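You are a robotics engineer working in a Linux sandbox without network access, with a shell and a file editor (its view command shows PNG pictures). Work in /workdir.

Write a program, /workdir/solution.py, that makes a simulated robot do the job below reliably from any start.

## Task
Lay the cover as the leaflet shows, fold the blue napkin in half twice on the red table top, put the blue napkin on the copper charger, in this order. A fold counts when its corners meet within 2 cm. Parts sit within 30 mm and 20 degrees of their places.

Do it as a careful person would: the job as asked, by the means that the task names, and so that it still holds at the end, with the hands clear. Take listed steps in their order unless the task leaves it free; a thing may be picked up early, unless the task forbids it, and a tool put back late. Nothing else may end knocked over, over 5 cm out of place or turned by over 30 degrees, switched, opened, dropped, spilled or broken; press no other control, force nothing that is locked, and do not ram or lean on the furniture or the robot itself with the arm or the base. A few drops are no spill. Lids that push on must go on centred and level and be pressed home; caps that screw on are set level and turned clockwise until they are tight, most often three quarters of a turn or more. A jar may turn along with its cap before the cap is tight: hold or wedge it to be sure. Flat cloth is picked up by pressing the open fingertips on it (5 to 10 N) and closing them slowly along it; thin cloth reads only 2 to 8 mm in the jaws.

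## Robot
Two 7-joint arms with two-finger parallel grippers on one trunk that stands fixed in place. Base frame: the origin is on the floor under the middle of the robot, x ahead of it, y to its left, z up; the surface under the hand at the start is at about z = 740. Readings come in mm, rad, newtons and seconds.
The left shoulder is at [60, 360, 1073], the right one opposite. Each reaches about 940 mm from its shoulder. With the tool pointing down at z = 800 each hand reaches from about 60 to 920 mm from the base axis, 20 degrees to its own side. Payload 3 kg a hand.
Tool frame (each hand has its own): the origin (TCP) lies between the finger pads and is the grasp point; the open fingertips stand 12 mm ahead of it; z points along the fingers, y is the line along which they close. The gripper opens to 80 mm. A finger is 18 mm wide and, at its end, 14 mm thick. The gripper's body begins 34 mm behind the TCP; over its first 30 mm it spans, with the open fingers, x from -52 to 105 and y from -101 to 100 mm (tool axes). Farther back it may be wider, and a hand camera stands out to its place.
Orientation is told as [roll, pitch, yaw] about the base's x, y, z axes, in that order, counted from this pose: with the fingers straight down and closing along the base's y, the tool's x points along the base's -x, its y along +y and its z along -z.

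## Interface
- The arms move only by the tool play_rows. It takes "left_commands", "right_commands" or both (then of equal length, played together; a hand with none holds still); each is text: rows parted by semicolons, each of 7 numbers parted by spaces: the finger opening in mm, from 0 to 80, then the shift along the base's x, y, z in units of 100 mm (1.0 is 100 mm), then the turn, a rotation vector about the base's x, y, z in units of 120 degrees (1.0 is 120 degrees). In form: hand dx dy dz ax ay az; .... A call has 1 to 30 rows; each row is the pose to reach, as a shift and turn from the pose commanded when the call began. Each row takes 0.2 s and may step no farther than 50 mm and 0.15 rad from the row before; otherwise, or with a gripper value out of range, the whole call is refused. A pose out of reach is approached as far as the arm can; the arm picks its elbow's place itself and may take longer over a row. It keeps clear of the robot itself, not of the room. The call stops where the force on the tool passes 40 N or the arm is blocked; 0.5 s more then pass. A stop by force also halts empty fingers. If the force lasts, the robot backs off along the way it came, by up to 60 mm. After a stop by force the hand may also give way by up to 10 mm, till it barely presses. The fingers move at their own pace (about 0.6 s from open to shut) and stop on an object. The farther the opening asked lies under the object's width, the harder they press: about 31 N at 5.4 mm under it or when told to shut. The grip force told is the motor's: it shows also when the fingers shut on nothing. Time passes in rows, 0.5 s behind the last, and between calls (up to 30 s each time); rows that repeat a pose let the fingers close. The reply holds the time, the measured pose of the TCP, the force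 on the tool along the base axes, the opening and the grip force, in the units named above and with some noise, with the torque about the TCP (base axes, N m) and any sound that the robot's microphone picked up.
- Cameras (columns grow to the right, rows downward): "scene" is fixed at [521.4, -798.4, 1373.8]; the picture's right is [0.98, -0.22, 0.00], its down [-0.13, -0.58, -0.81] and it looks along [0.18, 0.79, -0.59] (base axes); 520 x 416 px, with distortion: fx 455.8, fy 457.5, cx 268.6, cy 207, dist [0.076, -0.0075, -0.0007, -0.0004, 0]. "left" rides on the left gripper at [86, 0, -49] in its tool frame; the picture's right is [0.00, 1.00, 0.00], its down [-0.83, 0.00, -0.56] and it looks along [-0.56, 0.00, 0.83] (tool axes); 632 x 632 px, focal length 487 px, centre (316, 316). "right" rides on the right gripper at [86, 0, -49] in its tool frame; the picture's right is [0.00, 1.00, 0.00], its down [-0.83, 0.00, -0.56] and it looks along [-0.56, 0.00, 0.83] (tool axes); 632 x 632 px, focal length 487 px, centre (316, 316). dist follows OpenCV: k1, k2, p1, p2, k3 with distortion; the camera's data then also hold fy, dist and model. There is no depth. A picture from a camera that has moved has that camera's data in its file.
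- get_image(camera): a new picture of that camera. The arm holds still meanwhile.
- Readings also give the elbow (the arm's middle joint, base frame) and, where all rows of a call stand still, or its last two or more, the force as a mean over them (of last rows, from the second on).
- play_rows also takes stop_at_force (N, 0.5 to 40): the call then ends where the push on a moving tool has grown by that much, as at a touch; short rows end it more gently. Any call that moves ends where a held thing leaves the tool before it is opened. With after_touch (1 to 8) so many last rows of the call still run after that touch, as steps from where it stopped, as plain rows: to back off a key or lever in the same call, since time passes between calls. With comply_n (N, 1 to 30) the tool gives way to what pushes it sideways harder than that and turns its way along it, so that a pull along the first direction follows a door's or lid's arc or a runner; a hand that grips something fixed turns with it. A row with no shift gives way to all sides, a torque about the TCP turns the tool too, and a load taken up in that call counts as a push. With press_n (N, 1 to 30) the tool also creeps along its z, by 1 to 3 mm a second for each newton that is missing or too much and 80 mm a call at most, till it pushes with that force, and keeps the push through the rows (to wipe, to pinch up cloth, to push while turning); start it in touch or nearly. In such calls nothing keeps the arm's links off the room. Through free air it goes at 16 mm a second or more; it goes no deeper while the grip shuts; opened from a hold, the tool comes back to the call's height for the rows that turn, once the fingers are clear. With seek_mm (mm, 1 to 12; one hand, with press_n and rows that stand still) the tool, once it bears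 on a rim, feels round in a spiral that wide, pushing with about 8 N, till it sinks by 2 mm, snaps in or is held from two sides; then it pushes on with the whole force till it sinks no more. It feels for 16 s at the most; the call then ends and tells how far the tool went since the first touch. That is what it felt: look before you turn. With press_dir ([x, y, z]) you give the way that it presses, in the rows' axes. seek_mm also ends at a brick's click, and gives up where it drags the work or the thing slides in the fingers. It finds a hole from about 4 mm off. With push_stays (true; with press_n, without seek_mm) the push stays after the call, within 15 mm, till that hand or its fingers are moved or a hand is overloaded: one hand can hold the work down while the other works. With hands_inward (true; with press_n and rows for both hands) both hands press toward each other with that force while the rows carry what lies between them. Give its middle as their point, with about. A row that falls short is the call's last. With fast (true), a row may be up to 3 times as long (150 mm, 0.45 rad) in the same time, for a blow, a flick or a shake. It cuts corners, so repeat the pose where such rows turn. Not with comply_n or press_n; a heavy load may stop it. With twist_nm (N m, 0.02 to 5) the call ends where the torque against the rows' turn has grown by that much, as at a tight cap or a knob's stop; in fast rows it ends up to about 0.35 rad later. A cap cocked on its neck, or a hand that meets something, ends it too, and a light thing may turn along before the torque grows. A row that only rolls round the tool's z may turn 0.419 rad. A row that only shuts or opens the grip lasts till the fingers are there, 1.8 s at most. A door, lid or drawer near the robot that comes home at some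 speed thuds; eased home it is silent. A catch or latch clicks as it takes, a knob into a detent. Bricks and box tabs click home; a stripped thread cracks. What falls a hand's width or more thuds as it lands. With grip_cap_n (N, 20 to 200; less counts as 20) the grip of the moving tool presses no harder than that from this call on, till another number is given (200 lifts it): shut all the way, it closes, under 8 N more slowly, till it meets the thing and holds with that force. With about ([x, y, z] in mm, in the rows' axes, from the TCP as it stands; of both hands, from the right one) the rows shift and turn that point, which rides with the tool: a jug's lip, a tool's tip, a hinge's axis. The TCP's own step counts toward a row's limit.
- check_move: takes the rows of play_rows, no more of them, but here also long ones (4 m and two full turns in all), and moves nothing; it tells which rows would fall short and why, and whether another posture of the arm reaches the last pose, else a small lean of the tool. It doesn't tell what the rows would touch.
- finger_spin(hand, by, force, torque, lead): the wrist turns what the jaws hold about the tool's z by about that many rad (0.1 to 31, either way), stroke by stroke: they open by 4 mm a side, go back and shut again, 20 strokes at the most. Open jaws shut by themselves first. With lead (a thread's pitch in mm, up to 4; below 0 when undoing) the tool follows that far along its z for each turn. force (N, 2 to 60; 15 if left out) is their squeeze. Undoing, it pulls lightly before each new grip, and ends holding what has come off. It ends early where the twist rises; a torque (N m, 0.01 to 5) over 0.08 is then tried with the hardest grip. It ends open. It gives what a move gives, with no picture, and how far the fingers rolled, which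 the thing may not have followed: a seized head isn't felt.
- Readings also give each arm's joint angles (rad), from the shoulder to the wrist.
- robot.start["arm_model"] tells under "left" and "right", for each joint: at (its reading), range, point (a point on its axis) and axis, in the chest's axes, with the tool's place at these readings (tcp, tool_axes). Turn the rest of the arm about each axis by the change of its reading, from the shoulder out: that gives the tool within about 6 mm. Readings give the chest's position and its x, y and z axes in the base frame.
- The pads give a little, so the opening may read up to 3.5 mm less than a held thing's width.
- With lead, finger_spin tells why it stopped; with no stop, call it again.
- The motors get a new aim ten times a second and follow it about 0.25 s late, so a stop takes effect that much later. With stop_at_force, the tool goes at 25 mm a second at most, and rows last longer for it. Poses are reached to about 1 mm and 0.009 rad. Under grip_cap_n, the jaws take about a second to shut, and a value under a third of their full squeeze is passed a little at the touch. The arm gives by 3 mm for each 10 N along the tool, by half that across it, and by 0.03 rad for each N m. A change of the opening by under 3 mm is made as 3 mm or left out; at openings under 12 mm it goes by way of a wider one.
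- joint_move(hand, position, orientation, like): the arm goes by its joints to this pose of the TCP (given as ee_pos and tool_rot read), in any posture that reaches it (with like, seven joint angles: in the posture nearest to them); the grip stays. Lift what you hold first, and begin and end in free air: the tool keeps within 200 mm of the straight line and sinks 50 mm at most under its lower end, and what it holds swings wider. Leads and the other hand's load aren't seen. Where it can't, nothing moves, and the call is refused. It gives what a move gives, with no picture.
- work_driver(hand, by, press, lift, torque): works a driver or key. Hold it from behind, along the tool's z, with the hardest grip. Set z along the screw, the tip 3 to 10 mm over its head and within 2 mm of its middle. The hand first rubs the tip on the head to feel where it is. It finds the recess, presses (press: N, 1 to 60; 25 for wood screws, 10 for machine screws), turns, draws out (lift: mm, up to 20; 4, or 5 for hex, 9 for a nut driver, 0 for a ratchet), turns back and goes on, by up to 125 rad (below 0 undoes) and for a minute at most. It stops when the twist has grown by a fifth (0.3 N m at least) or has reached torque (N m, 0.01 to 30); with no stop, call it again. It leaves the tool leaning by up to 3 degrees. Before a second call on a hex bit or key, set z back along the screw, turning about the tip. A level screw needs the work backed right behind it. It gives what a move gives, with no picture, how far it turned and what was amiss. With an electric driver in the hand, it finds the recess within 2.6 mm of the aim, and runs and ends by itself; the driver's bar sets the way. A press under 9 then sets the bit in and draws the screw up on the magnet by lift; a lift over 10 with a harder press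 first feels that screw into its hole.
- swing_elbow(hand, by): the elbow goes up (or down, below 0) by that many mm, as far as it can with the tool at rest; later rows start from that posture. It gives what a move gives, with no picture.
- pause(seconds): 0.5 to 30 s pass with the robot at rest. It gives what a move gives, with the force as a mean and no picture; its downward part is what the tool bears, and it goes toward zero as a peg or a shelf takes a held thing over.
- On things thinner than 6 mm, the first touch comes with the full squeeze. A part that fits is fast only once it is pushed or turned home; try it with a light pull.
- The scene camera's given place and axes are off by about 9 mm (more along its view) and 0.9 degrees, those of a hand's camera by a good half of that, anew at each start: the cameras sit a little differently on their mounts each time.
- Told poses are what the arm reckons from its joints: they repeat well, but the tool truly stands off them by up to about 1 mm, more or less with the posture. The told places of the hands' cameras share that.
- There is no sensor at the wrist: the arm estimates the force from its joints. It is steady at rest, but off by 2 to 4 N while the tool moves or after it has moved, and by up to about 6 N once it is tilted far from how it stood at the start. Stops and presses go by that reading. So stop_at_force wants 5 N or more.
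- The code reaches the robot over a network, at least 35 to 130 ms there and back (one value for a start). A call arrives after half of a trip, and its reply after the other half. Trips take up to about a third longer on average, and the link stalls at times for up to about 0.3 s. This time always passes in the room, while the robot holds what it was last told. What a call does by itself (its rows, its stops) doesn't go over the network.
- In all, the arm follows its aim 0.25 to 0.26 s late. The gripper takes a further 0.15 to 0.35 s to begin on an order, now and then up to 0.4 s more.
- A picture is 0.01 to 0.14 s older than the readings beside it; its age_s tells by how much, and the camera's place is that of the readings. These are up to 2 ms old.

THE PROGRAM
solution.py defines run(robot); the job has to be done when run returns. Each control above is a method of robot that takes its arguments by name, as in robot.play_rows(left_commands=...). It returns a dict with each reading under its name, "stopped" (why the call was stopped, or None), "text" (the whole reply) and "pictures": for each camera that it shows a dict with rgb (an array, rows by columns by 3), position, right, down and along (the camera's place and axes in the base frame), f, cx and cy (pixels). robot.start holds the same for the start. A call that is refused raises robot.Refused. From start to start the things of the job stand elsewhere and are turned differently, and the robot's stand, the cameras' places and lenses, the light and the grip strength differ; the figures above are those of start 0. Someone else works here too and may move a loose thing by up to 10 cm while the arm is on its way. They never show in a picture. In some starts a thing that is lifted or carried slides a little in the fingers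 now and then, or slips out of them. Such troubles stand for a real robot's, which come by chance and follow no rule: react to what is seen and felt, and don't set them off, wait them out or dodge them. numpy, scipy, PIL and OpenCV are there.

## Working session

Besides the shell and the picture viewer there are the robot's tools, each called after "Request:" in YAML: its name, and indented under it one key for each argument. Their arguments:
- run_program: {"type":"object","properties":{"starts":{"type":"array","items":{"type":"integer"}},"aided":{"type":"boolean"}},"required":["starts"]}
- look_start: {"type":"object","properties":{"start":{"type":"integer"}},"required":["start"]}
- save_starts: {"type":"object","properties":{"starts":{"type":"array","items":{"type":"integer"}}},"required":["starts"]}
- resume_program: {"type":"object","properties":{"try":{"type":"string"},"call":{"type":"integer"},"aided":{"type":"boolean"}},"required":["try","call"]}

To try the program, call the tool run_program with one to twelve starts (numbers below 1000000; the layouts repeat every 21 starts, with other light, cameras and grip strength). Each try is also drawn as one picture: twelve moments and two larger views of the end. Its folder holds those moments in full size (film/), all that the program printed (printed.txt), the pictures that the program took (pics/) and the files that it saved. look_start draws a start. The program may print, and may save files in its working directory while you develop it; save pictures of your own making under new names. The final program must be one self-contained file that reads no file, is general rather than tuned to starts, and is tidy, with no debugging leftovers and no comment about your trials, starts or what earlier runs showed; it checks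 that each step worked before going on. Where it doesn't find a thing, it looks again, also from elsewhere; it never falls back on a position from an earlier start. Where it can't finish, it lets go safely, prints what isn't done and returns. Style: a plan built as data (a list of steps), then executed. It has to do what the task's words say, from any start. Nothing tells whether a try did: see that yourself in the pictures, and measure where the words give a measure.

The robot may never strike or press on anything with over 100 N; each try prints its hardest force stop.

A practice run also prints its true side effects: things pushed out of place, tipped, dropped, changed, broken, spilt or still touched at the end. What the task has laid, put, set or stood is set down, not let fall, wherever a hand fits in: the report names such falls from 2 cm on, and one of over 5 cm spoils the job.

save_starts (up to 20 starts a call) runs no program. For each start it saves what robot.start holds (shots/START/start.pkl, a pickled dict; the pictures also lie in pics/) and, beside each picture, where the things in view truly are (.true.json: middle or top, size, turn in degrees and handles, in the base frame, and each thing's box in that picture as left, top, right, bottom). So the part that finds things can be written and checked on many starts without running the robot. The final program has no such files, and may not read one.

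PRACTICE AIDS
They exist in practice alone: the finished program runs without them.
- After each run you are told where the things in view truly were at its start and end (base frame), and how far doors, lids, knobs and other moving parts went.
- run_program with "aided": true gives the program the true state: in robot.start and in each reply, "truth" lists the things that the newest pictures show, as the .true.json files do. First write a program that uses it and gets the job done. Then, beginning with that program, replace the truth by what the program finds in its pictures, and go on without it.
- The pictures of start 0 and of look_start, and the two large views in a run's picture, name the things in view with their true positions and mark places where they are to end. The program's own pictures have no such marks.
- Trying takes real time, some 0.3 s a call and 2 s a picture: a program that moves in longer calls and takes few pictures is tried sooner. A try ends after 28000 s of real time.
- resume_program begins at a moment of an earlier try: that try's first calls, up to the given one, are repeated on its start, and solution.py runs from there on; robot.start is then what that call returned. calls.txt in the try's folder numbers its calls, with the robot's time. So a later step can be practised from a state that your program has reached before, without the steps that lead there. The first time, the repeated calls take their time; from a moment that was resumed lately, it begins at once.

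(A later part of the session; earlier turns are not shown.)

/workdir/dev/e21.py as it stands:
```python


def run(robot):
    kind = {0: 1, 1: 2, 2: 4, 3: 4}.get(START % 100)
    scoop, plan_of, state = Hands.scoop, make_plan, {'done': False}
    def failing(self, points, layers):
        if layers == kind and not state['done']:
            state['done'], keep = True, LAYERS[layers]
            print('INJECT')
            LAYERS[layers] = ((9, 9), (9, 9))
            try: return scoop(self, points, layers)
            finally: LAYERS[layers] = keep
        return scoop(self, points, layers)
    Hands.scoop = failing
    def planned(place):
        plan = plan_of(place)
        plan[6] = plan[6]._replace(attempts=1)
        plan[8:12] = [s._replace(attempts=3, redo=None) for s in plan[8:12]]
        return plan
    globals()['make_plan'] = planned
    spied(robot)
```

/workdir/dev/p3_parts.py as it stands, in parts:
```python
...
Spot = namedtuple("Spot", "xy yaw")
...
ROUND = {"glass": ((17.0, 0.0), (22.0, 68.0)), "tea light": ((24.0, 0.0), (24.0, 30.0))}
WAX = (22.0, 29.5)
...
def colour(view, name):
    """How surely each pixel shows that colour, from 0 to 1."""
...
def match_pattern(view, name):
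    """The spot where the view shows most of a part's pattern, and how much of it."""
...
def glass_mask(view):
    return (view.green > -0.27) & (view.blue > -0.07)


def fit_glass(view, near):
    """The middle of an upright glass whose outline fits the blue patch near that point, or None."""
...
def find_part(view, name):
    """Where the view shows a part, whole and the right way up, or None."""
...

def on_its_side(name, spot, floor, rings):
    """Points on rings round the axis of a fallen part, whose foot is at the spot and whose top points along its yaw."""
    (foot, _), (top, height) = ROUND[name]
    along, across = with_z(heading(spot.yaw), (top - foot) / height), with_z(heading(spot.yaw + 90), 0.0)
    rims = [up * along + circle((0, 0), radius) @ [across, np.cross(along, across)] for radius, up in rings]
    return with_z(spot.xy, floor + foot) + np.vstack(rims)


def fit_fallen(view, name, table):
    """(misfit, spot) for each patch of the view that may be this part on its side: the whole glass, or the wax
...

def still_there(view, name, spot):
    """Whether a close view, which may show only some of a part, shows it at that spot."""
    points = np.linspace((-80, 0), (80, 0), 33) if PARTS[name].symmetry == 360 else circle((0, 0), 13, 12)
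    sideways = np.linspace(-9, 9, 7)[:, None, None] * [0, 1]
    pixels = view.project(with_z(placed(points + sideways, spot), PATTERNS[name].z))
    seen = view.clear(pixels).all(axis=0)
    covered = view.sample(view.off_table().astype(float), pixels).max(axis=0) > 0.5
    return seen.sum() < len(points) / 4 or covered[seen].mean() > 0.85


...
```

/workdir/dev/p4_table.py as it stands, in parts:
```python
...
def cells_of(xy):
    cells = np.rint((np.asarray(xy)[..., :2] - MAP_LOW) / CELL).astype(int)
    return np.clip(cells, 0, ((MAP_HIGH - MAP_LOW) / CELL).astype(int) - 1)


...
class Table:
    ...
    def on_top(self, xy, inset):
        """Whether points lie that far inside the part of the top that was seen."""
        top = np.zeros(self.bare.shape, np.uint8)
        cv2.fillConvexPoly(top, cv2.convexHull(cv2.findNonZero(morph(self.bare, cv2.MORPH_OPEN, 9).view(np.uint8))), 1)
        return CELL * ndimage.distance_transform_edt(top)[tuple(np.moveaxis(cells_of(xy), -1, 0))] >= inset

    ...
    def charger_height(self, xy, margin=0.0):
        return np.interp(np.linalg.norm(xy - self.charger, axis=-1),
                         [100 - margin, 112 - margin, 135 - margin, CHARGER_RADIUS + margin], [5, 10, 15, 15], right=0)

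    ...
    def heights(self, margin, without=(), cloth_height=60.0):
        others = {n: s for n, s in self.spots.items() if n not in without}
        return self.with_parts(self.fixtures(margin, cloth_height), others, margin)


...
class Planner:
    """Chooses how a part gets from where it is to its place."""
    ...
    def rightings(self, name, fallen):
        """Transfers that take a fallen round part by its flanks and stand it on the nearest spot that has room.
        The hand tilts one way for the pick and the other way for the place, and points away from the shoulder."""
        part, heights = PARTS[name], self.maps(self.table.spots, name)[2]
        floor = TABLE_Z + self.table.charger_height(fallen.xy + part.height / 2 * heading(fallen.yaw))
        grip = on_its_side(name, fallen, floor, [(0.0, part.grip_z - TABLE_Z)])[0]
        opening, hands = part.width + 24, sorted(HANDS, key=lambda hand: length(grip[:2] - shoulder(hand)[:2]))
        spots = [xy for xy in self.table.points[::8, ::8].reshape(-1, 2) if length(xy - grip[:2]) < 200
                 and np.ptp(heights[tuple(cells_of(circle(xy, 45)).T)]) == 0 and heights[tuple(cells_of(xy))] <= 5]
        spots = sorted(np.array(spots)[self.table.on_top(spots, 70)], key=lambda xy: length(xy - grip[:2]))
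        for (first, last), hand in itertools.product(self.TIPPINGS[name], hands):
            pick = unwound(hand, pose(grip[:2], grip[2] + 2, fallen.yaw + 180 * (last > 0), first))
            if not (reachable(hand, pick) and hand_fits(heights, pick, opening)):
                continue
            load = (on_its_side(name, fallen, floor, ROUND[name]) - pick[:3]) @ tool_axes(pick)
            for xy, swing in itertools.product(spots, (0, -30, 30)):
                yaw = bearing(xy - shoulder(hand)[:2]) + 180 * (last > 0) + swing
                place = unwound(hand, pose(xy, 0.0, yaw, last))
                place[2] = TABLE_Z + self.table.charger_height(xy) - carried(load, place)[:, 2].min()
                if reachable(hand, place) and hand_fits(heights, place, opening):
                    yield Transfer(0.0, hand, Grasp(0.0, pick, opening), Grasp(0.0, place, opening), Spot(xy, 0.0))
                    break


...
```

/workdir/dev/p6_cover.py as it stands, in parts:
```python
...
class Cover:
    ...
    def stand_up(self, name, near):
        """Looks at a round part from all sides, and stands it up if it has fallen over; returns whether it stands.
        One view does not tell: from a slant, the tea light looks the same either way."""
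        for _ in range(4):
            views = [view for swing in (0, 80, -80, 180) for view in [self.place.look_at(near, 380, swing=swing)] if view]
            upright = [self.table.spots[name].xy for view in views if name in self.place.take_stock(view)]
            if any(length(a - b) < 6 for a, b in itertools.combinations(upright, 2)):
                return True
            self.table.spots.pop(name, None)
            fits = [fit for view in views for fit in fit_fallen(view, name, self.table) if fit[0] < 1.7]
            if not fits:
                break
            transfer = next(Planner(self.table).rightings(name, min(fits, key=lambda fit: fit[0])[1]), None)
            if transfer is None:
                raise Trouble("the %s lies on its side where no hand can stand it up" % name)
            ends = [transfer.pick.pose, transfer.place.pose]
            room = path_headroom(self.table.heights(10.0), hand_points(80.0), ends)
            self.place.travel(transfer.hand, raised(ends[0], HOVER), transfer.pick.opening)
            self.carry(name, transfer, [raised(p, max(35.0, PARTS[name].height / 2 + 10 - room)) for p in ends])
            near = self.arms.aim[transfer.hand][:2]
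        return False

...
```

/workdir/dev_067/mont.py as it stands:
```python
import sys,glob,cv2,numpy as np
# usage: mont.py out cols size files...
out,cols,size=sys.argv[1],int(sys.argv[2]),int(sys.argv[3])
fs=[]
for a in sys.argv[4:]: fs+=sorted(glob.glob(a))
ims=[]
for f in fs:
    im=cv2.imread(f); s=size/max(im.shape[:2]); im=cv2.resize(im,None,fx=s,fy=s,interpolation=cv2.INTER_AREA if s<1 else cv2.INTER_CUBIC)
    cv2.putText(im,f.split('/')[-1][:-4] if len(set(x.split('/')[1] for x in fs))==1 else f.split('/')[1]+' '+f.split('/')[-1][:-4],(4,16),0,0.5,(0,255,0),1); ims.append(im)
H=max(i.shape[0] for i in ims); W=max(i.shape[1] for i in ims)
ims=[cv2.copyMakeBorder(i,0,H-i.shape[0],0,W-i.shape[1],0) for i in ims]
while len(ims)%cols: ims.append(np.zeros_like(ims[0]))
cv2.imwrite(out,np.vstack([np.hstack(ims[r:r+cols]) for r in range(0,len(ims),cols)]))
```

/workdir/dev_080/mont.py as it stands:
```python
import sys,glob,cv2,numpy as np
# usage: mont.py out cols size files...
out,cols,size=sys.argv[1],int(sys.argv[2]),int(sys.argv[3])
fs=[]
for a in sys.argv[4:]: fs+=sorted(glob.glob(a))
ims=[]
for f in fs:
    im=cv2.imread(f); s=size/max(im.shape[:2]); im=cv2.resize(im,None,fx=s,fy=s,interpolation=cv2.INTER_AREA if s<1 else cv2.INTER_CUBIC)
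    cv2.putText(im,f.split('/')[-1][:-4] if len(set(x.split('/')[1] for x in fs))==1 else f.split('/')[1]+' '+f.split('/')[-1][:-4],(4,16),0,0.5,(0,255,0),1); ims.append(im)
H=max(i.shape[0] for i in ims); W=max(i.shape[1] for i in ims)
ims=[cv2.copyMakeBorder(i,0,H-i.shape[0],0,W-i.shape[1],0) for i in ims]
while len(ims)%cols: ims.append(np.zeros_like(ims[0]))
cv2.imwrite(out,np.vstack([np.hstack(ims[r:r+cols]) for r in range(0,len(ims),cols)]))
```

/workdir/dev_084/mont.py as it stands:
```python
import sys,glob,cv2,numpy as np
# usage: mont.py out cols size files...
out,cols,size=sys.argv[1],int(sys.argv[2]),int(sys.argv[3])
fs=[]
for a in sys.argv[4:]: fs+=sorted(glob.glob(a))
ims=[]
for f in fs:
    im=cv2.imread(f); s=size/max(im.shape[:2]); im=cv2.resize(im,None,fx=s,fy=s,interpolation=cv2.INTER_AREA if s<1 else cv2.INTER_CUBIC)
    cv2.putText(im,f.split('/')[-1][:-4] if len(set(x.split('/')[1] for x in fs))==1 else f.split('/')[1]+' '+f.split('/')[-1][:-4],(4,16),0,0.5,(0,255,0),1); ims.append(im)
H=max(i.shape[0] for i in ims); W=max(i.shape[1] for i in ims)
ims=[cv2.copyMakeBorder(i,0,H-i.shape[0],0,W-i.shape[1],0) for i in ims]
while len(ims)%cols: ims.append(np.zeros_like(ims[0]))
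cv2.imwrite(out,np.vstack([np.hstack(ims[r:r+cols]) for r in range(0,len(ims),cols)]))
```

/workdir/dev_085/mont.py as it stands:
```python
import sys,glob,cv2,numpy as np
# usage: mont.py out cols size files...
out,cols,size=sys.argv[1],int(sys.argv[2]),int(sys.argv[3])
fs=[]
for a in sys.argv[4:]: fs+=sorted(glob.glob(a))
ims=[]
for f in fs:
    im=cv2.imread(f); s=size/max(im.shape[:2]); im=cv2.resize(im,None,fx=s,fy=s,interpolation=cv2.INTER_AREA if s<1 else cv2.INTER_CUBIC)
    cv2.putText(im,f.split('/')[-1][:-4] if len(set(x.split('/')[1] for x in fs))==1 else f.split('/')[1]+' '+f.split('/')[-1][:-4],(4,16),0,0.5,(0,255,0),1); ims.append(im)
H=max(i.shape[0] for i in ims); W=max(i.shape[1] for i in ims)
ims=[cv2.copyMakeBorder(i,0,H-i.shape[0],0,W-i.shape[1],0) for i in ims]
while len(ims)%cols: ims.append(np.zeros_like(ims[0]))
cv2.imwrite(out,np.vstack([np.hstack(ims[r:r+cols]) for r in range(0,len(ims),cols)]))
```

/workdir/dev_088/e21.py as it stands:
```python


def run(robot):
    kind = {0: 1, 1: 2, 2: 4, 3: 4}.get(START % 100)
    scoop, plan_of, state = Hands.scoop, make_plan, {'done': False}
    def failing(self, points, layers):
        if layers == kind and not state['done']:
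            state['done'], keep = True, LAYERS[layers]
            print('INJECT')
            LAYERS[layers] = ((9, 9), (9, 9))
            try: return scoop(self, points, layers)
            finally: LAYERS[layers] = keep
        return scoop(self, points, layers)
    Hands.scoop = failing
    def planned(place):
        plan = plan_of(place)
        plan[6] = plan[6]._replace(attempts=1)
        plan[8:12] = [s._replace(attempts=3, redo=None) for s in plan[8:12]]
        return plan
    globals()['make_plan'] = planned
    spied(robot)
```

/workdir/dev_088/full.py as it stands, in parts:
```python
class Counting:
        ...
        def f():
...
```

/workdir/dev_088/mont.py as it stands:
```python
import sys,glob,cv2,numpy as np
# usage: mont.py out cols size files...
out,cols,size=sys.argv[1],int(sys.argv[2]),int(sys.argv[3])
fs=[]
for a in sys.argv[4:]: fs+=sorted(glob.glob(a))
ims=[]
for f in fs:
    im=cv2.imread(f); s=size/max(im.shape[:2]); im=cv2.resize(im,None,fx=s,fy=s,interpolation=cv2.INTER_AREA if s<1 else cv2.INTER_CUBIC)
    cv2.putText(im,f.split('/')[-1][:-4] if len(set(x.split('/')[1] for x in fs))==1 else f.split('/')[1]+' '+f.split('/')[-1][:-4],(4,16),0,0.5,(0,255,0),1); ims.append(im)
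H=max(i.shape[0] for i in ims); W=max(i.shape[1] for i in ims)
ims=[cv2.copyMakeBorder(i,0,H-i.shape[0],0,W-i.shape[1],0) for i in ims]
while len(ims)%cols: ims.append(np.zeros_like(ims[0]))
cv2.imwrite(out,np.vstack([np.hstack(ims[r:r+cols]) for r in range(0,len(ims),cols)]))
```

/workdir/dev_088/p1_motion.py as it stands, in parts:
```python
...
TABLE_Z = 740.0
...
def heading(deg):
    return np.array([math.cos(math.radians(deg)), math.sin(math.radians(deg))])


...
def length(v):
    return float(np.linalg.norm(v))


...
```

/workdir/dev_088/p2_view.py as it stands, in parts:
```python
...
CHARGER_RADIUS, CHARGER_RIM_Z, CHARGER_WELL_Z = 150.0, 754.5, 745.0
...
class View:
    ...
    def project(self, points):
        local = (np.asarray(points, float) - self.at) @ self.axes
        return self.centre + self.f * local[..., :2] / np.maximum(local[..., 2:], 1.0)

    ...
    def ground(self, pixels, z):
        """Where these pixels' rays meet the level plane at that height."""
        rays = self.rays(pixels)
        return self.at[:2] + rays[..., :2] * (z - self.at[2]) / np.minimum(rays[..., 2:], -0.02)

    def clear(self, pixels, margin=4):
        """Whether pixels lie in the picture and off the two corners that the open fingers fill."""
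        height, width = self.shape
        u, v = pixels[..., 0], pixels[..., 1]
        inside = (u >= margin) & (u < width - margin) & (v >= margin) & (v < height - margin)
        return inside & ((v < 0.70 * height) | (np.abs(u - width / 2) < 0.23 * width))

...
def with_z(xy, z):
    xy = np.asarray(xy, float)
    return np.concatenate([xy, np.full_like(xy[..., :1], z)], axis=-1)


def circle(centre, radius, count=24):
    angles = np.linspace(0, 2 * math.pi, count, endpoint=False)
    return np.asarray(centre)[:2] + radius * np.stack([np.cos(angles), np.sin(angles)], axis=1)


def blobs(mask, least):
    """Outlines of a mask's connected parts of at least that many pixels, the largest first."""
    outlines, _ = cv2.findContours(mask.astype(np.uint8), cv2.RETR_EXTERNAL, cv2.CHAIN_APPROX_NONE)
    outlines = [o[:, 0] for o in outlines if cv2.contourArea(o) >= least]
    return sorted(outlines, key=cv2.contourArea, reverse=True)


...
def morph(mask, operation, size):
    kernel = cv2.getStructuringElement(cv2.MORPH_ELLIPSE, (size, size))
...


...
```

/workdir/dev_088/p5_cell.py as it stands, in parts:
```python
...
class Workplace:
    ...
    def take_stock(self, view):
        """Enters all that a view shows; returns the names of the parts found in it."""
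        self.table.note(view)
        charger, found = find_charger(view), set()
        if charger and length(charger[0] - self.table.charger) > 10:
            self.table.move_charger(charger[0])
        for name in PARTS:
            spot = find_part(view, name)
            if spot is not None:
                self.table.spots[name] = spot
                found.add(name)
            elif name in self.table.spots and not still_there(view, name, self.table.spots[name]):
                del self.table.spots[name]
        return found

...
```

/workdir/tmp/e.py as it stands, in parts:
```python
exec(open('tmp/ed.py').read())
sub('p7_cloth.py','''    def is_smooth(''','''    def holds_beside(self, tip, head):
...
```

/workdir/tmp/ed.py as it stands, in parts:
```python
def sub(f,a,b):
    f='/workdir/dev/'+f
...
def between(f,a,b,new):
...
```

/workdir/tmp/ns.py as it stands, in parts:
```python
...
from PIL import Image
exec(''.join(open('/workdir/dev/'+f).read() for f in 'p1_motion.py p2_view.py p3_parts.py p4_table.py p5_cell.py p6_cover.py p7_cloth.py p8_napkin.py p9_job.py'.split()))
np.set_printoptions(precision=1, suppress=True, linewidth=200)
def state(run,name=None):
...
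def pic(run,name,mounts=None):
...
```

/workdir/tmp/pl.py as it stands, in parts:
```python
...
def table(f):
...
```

```bash
cd /workdir; ls runs/089_start6200/pics/*.png | awk -F/ '{print $4}' | tr '\n' ' '; cat > tmp/t6.py <<'E'
exec(open('/workdir/tmp/ns.py').read())
import os
t,m=state('087_start6200','s_39.pkl'); run='089_start6200'
for n in sorted(f[:-4] for f in os.listdir('/workdir/runs/%s/pics'%run) if f.endswith('png') and 'scene' not in f)[-4:]:
    v=pic(run,n,m); s,sh=match_pattern(v,'glass'); print(n,s,sh,fit_glass(v,s.xy),find_part(v,'glass'),[(round(a,1)) for a,_ in fit_fallen(v,'glass',t)])
E
python3 tmp/t6.py; python3 dev/mont.py tmp/a.png 4 480 $(ls runs/089_start6200/pics/*.png | grep -v scene | tail -4)
```

```text
067_scene.png 069_right.png 071_right.png 074_right.png 078_right.png 094_right.png 096_right.png 099_right.png 103_right.png 104_scene.png 094_right Spot(xy=array([ 689., -144.]), yaw=0.0) 0.27119714 None None [11.1, 10.6, 10.6, 10.8, 10.8, 10.7, 16.1, 15.8, 16.0, 16.0, 15.8, 16.3]
096_right Spot(xy=array([ 676.1, -134. ]), yaw=0.0) 0.54715604 Spot(xy=array([ 676.5, -140.7]), yaw=0.0) None [10.5, 11.0, 11.3, 10.5, 10.8, 10.9, 15.0, 15.0, 15.1, 15.1, 15.3, 16.1]
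099_right Spot(xy=array([ 680.9, -152. ]), yaw=0.0) 0.4821657 Spot(xy=array([ 678.1, -145.7]), yaw=0.0) None [10.5, 11.1, 10.9, 10.4, 10.9, 11.3, 15.7, 15.8, 16.1, 15.8, 15.7, 15.7]
103_right Spot(xy=array([ 667.9, -147.5]), yaw=0.0) 0.31102672 Spot(xy=array([ 656.1, -149.2]), yaw=0.0) None [10.9, 10.9, 11.0, 11.3, 11.0, 10.8, 15.0, 15.8, 15.0, 15.0, 15.0, 15.0]
```

View /workdir/tmp/a.png

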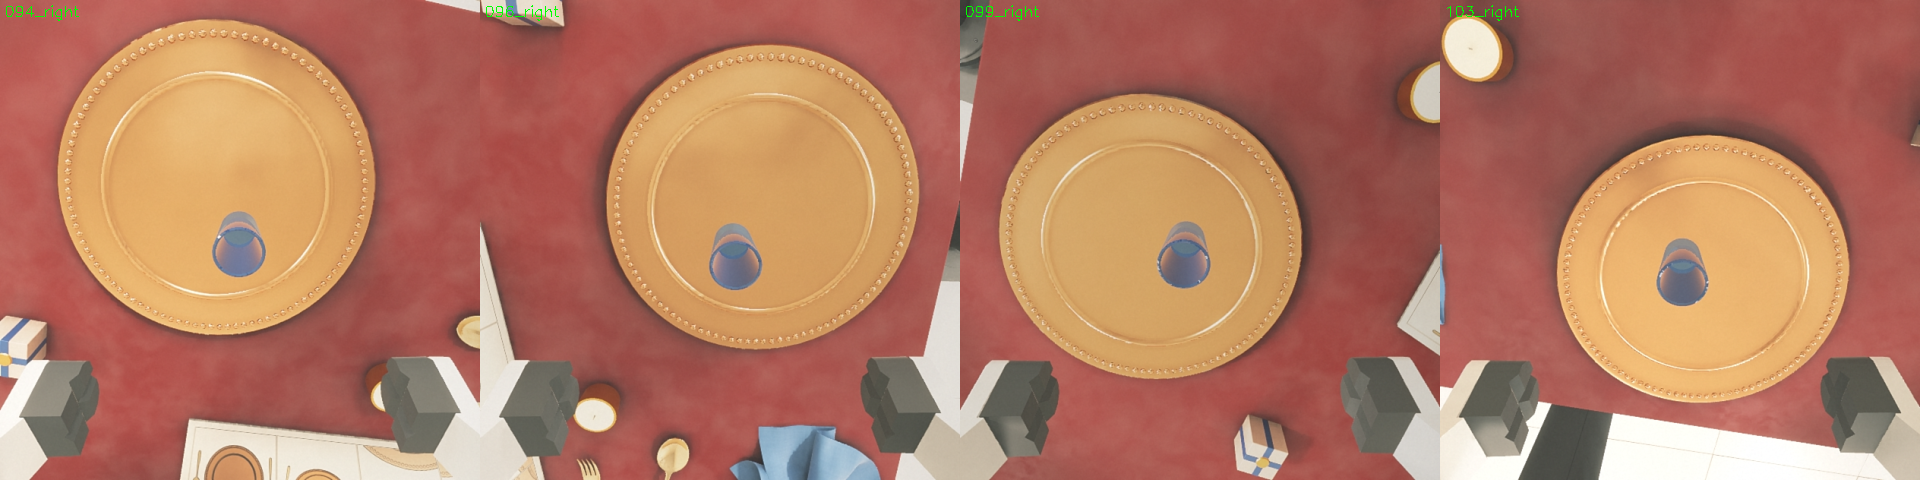

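```bash
cd /workdir; cat > tmp/t7.py <<'E'
exec(open('/workdir/tmp/ns.py').read())
t,m=state('087_start6200','s_39.pkl'); run='089_start6200'
rows=[]
for n in '094_right 096_right 099_right 103_right'.split():
    v=pic(run,n,m); u,w=v.project([677,-143,780]).astype(int)
    sl=np.s_[w-70:w+70,u-70:u+70]
    def cm(a): return cv2.applyColorMap(np.clip(128+a*250,0,255).astype(np.uint8),cv2.COLORMAP_JET)[...,::-1]
    rows.append(np.hstack([v.rgb[sl].astype(np.uint8),cm(v.green[sl]),cm(v.blue[sl]),np.dstack([glass_mask(v)[sl]*255]*3).astype(np.uint8),np.dstack([colour(v,'cobalt')[sl]*255]*3).astype(np.uint8)]))
    print(np.round(v.blue[w-45:w+50:5,u]*100),np.round(v.green[w-45:w+50:5,u]*100))
Image.fromarray(np.vstack(rows)).resize((1400,1120),0).save('/workdir/tmp/a.png')
E
python3 tmp/t7.py
```

```text
[-48. -48.  -6.   1.   6. -12.  15.  12.   8.   8.   8.  24.  21.  22.  22.  23.  23.  24.  24.] [-28. -28. -10.  -2.  -3. -25.  -0.  16.  16.  15.  16.  19.   2.   4.   6.   6.   8.   8.  11.]
[-48. -38.   1.   2.  -4. -12.  10.  15.  12.  12.  22.  18.  17.  18.  18.  19.  19.  20.  20.] [-28. -25.   3.   2. -13. -27. -10.  20.  20.  21.  25.   3.   1.   3.   3.   4.   5.   5.  13.]
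[-47. -45.  -5.  -2.   2. -15.  -2.  18.  10.   9.  15.  21.  15.  16.  17.  18.  18.  19.  18.] [-26. -26.  -7.  -4.  -6. -29. -23.  15.  18.  19.  20.  14.  -0.   0.   1.   2.   4.   4.   5.]
[-47. -45.  -7.  -3.   1. -14.  -7.   7.  17.   8.  16.  17.  14.  14.  15.  16.  16.  16.  16.] [-28. -28.  -8.  -2.  -3. -30. -26. -11.  20.  18.  22.   9.   2.   2.   4.   5.   5.   5.   6.]
```

View /workdir/tmp/a.png

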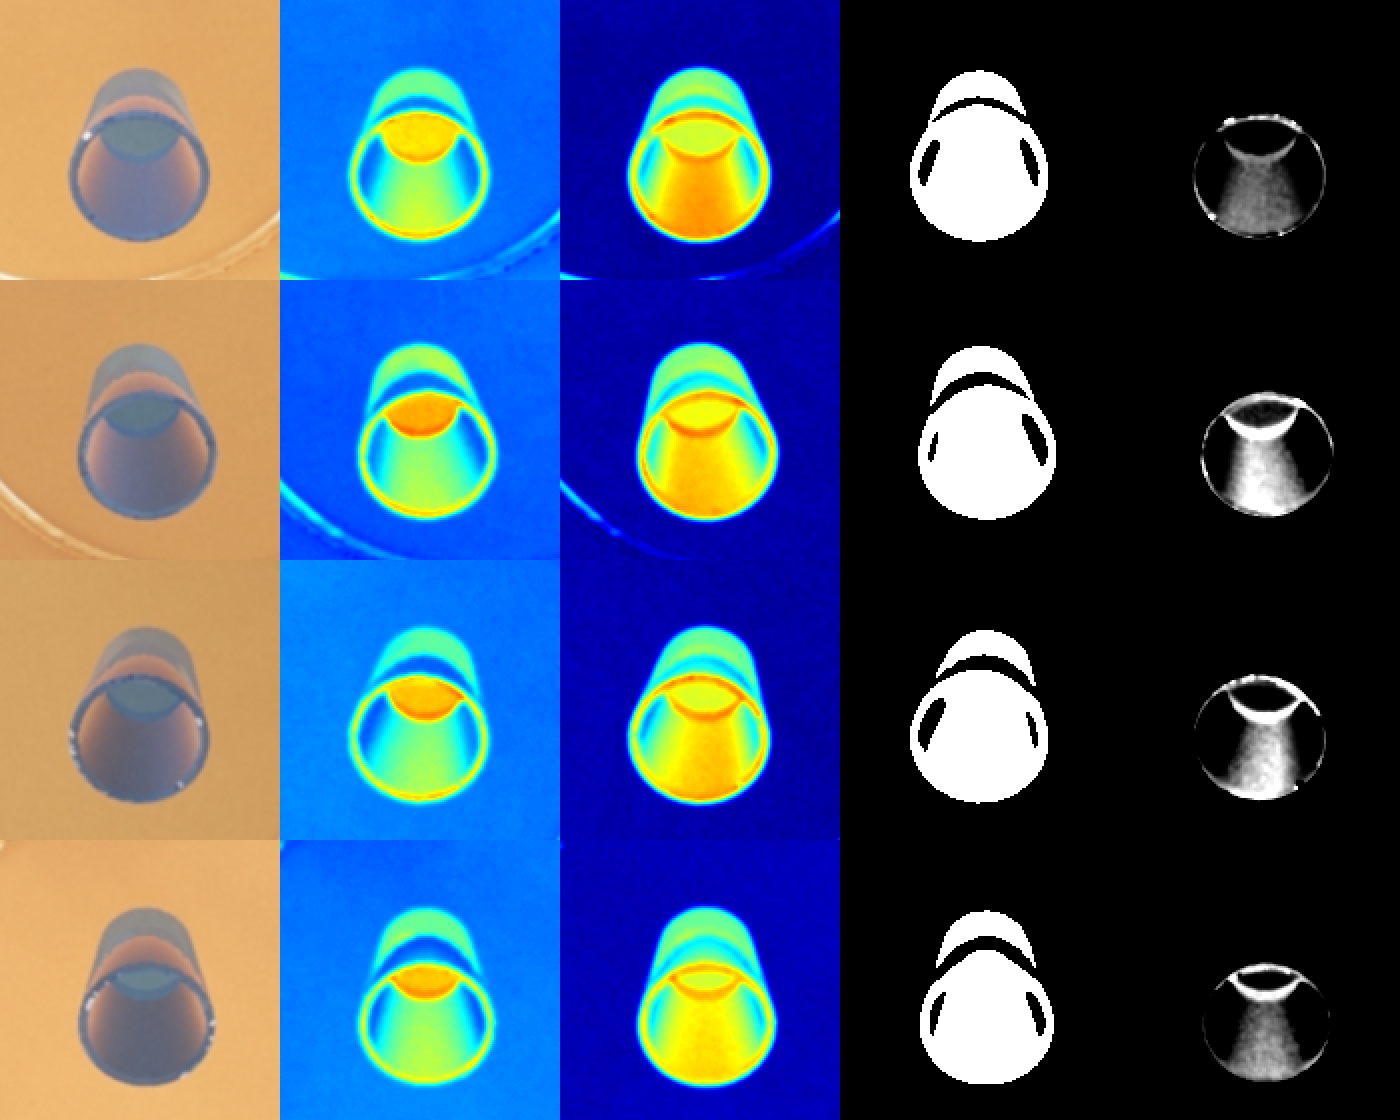

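```bash
cd /workdir; python3 - <<'E'
exec(open('tmp/ed.py').read())
between('p3_parts.py','def on_its_side(','def still_there(','''def rings_of(name, spot, floor, rings, fallen=True):
    """Points on rings round a part's axis. Its foot is at the spot; if it has fallen, its top points along the yaw."""
    (foot, _), (top, height) = ROUND[name]
    along = with_z(heading(spot.yaw), (top - foot) / height) if fallen else np.array([0.0, 0.0, 1.0])
    across = with_z(heading(spot.yaw + 90), 0.0)
    points = [up * along + circle((0, 0), radius) @ [across, np.cross(along, across)] for radius, up in rings]
    return with_z(spot.xy, floor + foot * fallen) + np.vstack(points)


def round_patches(view, name, table):
    """Outlines and places of patches that may be the glass, through which copper shines, or the tea light's wax."""
    if name == "glass":
        pixels = np.moveaxis(np.indices(view.shape)[::-1], 0, 2)
        copper = np.linalg.norm(view.ground(pixels, CHARGER_RIM_Z) - table.charger, axis=2) < CHARGER_RADIUS - 6
        mask = glass_mask(view) | copper & (view.blue > 0.5 * np.percentile(view.blue[copper], 20) if copper.any() else 0)
    else:
        mask = colour(view, "white") > 0.5
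    taken = table.heights(12.0, without=(name,)) > 20
    for outline in blobs(morph(mask, cv2.MORPH_OPEN, 5), 200):
        xy, (u, v) = view.ground(outline.mean(axis=0), TABLE_Z + 24), outline.mean(axis=0).astype(int)
        if (view.clear(outline).all() and not taken[tuple(cells_of(xy))] and table.on_top(xy, 10)
                and (name != "glass" or view.blue[v - 8:v + 9, u - 8:u + 9].mean() > 0.02)):
            yield outline, xy


def fit_round(views, name, table, fallen):
    """The spot where a round part, standing or fallen, best explains how far a patch reaches in each direction;
    or None."""
    rings, directions, fits = ROUND[name] if name == "glass" else [WAX], circle((0, 0), 1.0).T, []
    for view, (outline, xy) in ((view, patch) for view in views for patch in round_patches(view, name, table)):
        floor, scale = TABLE_Z + table.charger_height(xy), length(with_z(xy, TABLE_Z) - view.at) / view.f

        def misfit(x):
            pixels = view.project(rings_of(name, Spot(x[:2], x[2]), floor, rings, fallen))
            return scale * ((pixels @ directions).max(axis=0) - (outline @ directions).max(axis=0) - 0.5)

        for yaw in range(0, 360, 60 if fallen else 360):
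            fit = optimize.least_squares(misfit, [*(xy - 30 * heading(yaw)), yaw])
            if name == "glass" or (view.at[:2] - xy) @ heading(fit.x[2]) > 60:
                fits.append((fit.fun.std() + abs(fit.fun.mean()) / 2, Spot(fit.x[:2], fit.x[2] * fallen)))
    error, spot = min(fits, key=lambda fit: fit[0], default=(math.inf, None))
    return spot if error < 1.7 else None


''')
sub('p3_parts.py','''        mask = glass_mask(view) | copper & (view.blue > 0.5 * np.percentile(view.blue[copper], 20) if copper.any() else 0)
''','''        mask = glass_mask(view)
        if copper.any():
            mask |= copper & (view.blue > 0.5 * np.percentile(view.blue[copper], 20))
''')
s=open('dev/p4_table.py').read().replace('on_its_side(','rings_of('); open('dev/p4_table.py','w').write(s)
sub('p6_cover.py','''            fits = [fit for view in views for fit in fit_fallen(view, name, self.table) if fit[0] < 1.7]
            if not fits:
                break
            transfer = next(Planner(self.table).rightings(name, min(fits, key=lambda fit: fit[0])[1]), None)
''','''            fallen = fit_round(views, name, self.table, fallen=True)
            if fallen is None:
                break
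            transfer = next(Planner(self.table).rightings(name, fallen), None)
''')
sub('p5_cell.py','''            spot = find_part(view, name)
            if spot is not None:
''','''            spot = find_part(view, name)
            if spot is None and name == "glass":
                spot = fit_round([view], name, self.table, fallen=False)
            if spot is not None:
''')
E
cat > tmp/t6.py <<'E'
exec(open('/workdir/tmp/ns.py').read())
import os,time
t,m=state('087_start6200','s_39.pkl'); run='089_start6200'
for n in sorted(f[:-4] for f in os.listdir('/workdir/runs/%s/pics'%run) if f.endswith('png') and 'scene' not in f):
    v=pic(run,n,m); t0=time.time(); print(n,fit_round([v],'glass',t,False),fit_round([v],'glass',t,True),round(time.time()-t0,2))
# false positives over whole runs
for run in ['087_start6205','087_start6209','087_start6203','086_start6003']:
    t,m=state(run); t.spots={}; t.cloth[:]=False; k=0
    for n in sorted(f[:-4] for f in os.listdir('/workdir/runs/%s/pics'%run) if f.endswith('png') and 'scene' not in f):
        v=pic(run,n,m); a=fit_round([v],'glass',t,False); b=find_part(v,'glass'); c=fit_round([v],'glass',t,True); k+=1
        if a or c: print(run[-4:],n,a and a.xy,b and b.xy, c)
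    print(run,k)
E
python3 tmp/t6.py
```

```text
069_right None Spot(xy=array([683.9, -96.2]), yaw=np.float64(273.2535535884292)) 0.13
071_right None Spot(xy=array([682.1, -95.6]), yaw=np.float64(273.1532237737181)) 0.13
074_right None Spot(xy=array([684.3, -98. ]), yaw=np.float64(272.7864507353943)) 0.12
078_right None Spot(xy=array([682.3, -98.4]), yaw=np.float64(272.8554586003416)) 0.12
094_right Spot(xy=array([ 677.9, -143.8]), yaw=np.float64(-0.0)) None 0.14
096_right Spot(xy=array([ 676.6, -143.4]), yaw=np.float64(0.0)) None 0.14
099_right Spot(xy=array([ 677.4, -143.2]), yaw=np.float64(0.0)) None 0.14
103_right Spot(xy=array([ 675.7, -145.1]), yaw=np.float64(-0.0)) None 0.14
6205 015_right [711.3  49.1] [711.1  48.8] None
6205 038_left [714.7  51. ] [714.9  51.3] None
6205 042_right [712.7  49.7] [712.7  49.5] None
6205 055_right [712.4  49.7] [712.5  49.3] None
6205 079_right [711.9  49.5] [712.1  49.2] None
6205 095_left [714.   52.6] [714.5  52.9] None
6205 127_right [712.   49.3] [712.  49.] None
6205 130_right [714.   50.7] [713.8  50.9] None
6205 142_right [ 797.9 -311.4] [ 798.  -311.4] None
6205 144_right [ 797.1 -310.5] [ 797.  -310.3] None
6205 147_right [ 798.3 -312. ] [ 798.5 -311.9] None
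6205 163_right [ 796.4 -310.4] [ 796.2 -310.3] None
087_start6205 55
6209 014_right [735.1   6.5] [735.7   7.8] None
6209 029_left [733.8  10.1] [734.   10.7] None
6209 033_right [736.1   9.6] [736.2   9.6] None
6209 051_right [736.5   9.7] [736.6   9.6] None
6209 054_right [735.3  12.9] None None
6209 128_right [736.2   9.7] [736.5   9.7] None
6209 130_right [736.6  10.9] [737.1  11. ] None
6209 141_right [ 800.4 -410.5] [ 800.8 -410.5] None
6209 143_right [ 798.8 -410.3] [ 798.7 -410.3] None
6209 145_right [ 800.5 -410.3] [ 801.4 -410.4] None
6209 161_right [ 798.6 -410.6] [ 798.7 -410.6] None
6209 242_right [ 798.4 -410.4] [ 798.4 -410.4] None
6209 367_right [ 798.4 -410. ] [ 798.5 -409.9] None
6209 399_right [ 798.1 -410.2] [ 798.1 -410. ] None
6209 403_right [ 798.6 -410.4] [ 798.6 -410.3] None
087_start6209 76
6203 011_right [715.2  24.1] [714.9  23.9] None
6203 014_right [714.7  23.9] [714.5  23.5] None
6203 020_left [713.7  26.6] [713.8  26.3] None
6203 024_left [713.6  26.2] [714.  26.] None
6203 034_left [715.4  26.7] [715.7  26.9] None
6203 038_right [715.5  24.4] [715.6  24.3] None
6203 051_right [715.5  25.1] [715.6  25. ] None
6203 053_right [715.6  24.3] [715.7  24.2] None
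6203 056_right [715.6  24.3] [715.7  24.2] None
6203 058_right [715.6  24.3] [715.7  24.2] None
087_start6203 24
6003 000_left [709.4  80.2] [709.5  80.4] None
6003 002_left [709.4  80.2] [709.5  80.4] None
6003 017_right [707.9  78.7] [707.7  79.4] None
6003 038_left [708.5  79.2] [708.7  79.2] None
6003 057_right [707.3  78.2] [707.2  78.1] None
6003 081_right [707.9  78.1] [708.  78.] None
6003 099_left [709.4  78.7] [709.1  78.8] None
6003 103_right [709.   79.2] [709.   79.2] None
6003 118_right [707.8  77.9] [707.9  77.8] None
6003 123_right [709.2  79.3] [709.2  79.4] None
6003 126_right [708.9  81. ] [709.2  81.3] None
6003 136_right [ 799.6 -311. ] [ 799.5 -310.9] None
6003 185_right [ 798.  -310.6] [ 798.  -310.5] None
6003 265_right [ 798.5 -311. ] [ 798.5 -310.9] None
6003 391_right [ 798.1 -310.2] [ 798.1 -310.1] None
6003 423_right [ 798.4 -310.5] [ 798.3 -310.4] None
6003 427_right [ 798. -311.] [ 798.  -310.9] None
086_start6003 84
```

```bash
cd /workdir; ./mk2.sh p9_job.py spy.py full.py e21.py
```

```text
2331 ../solution.py
```

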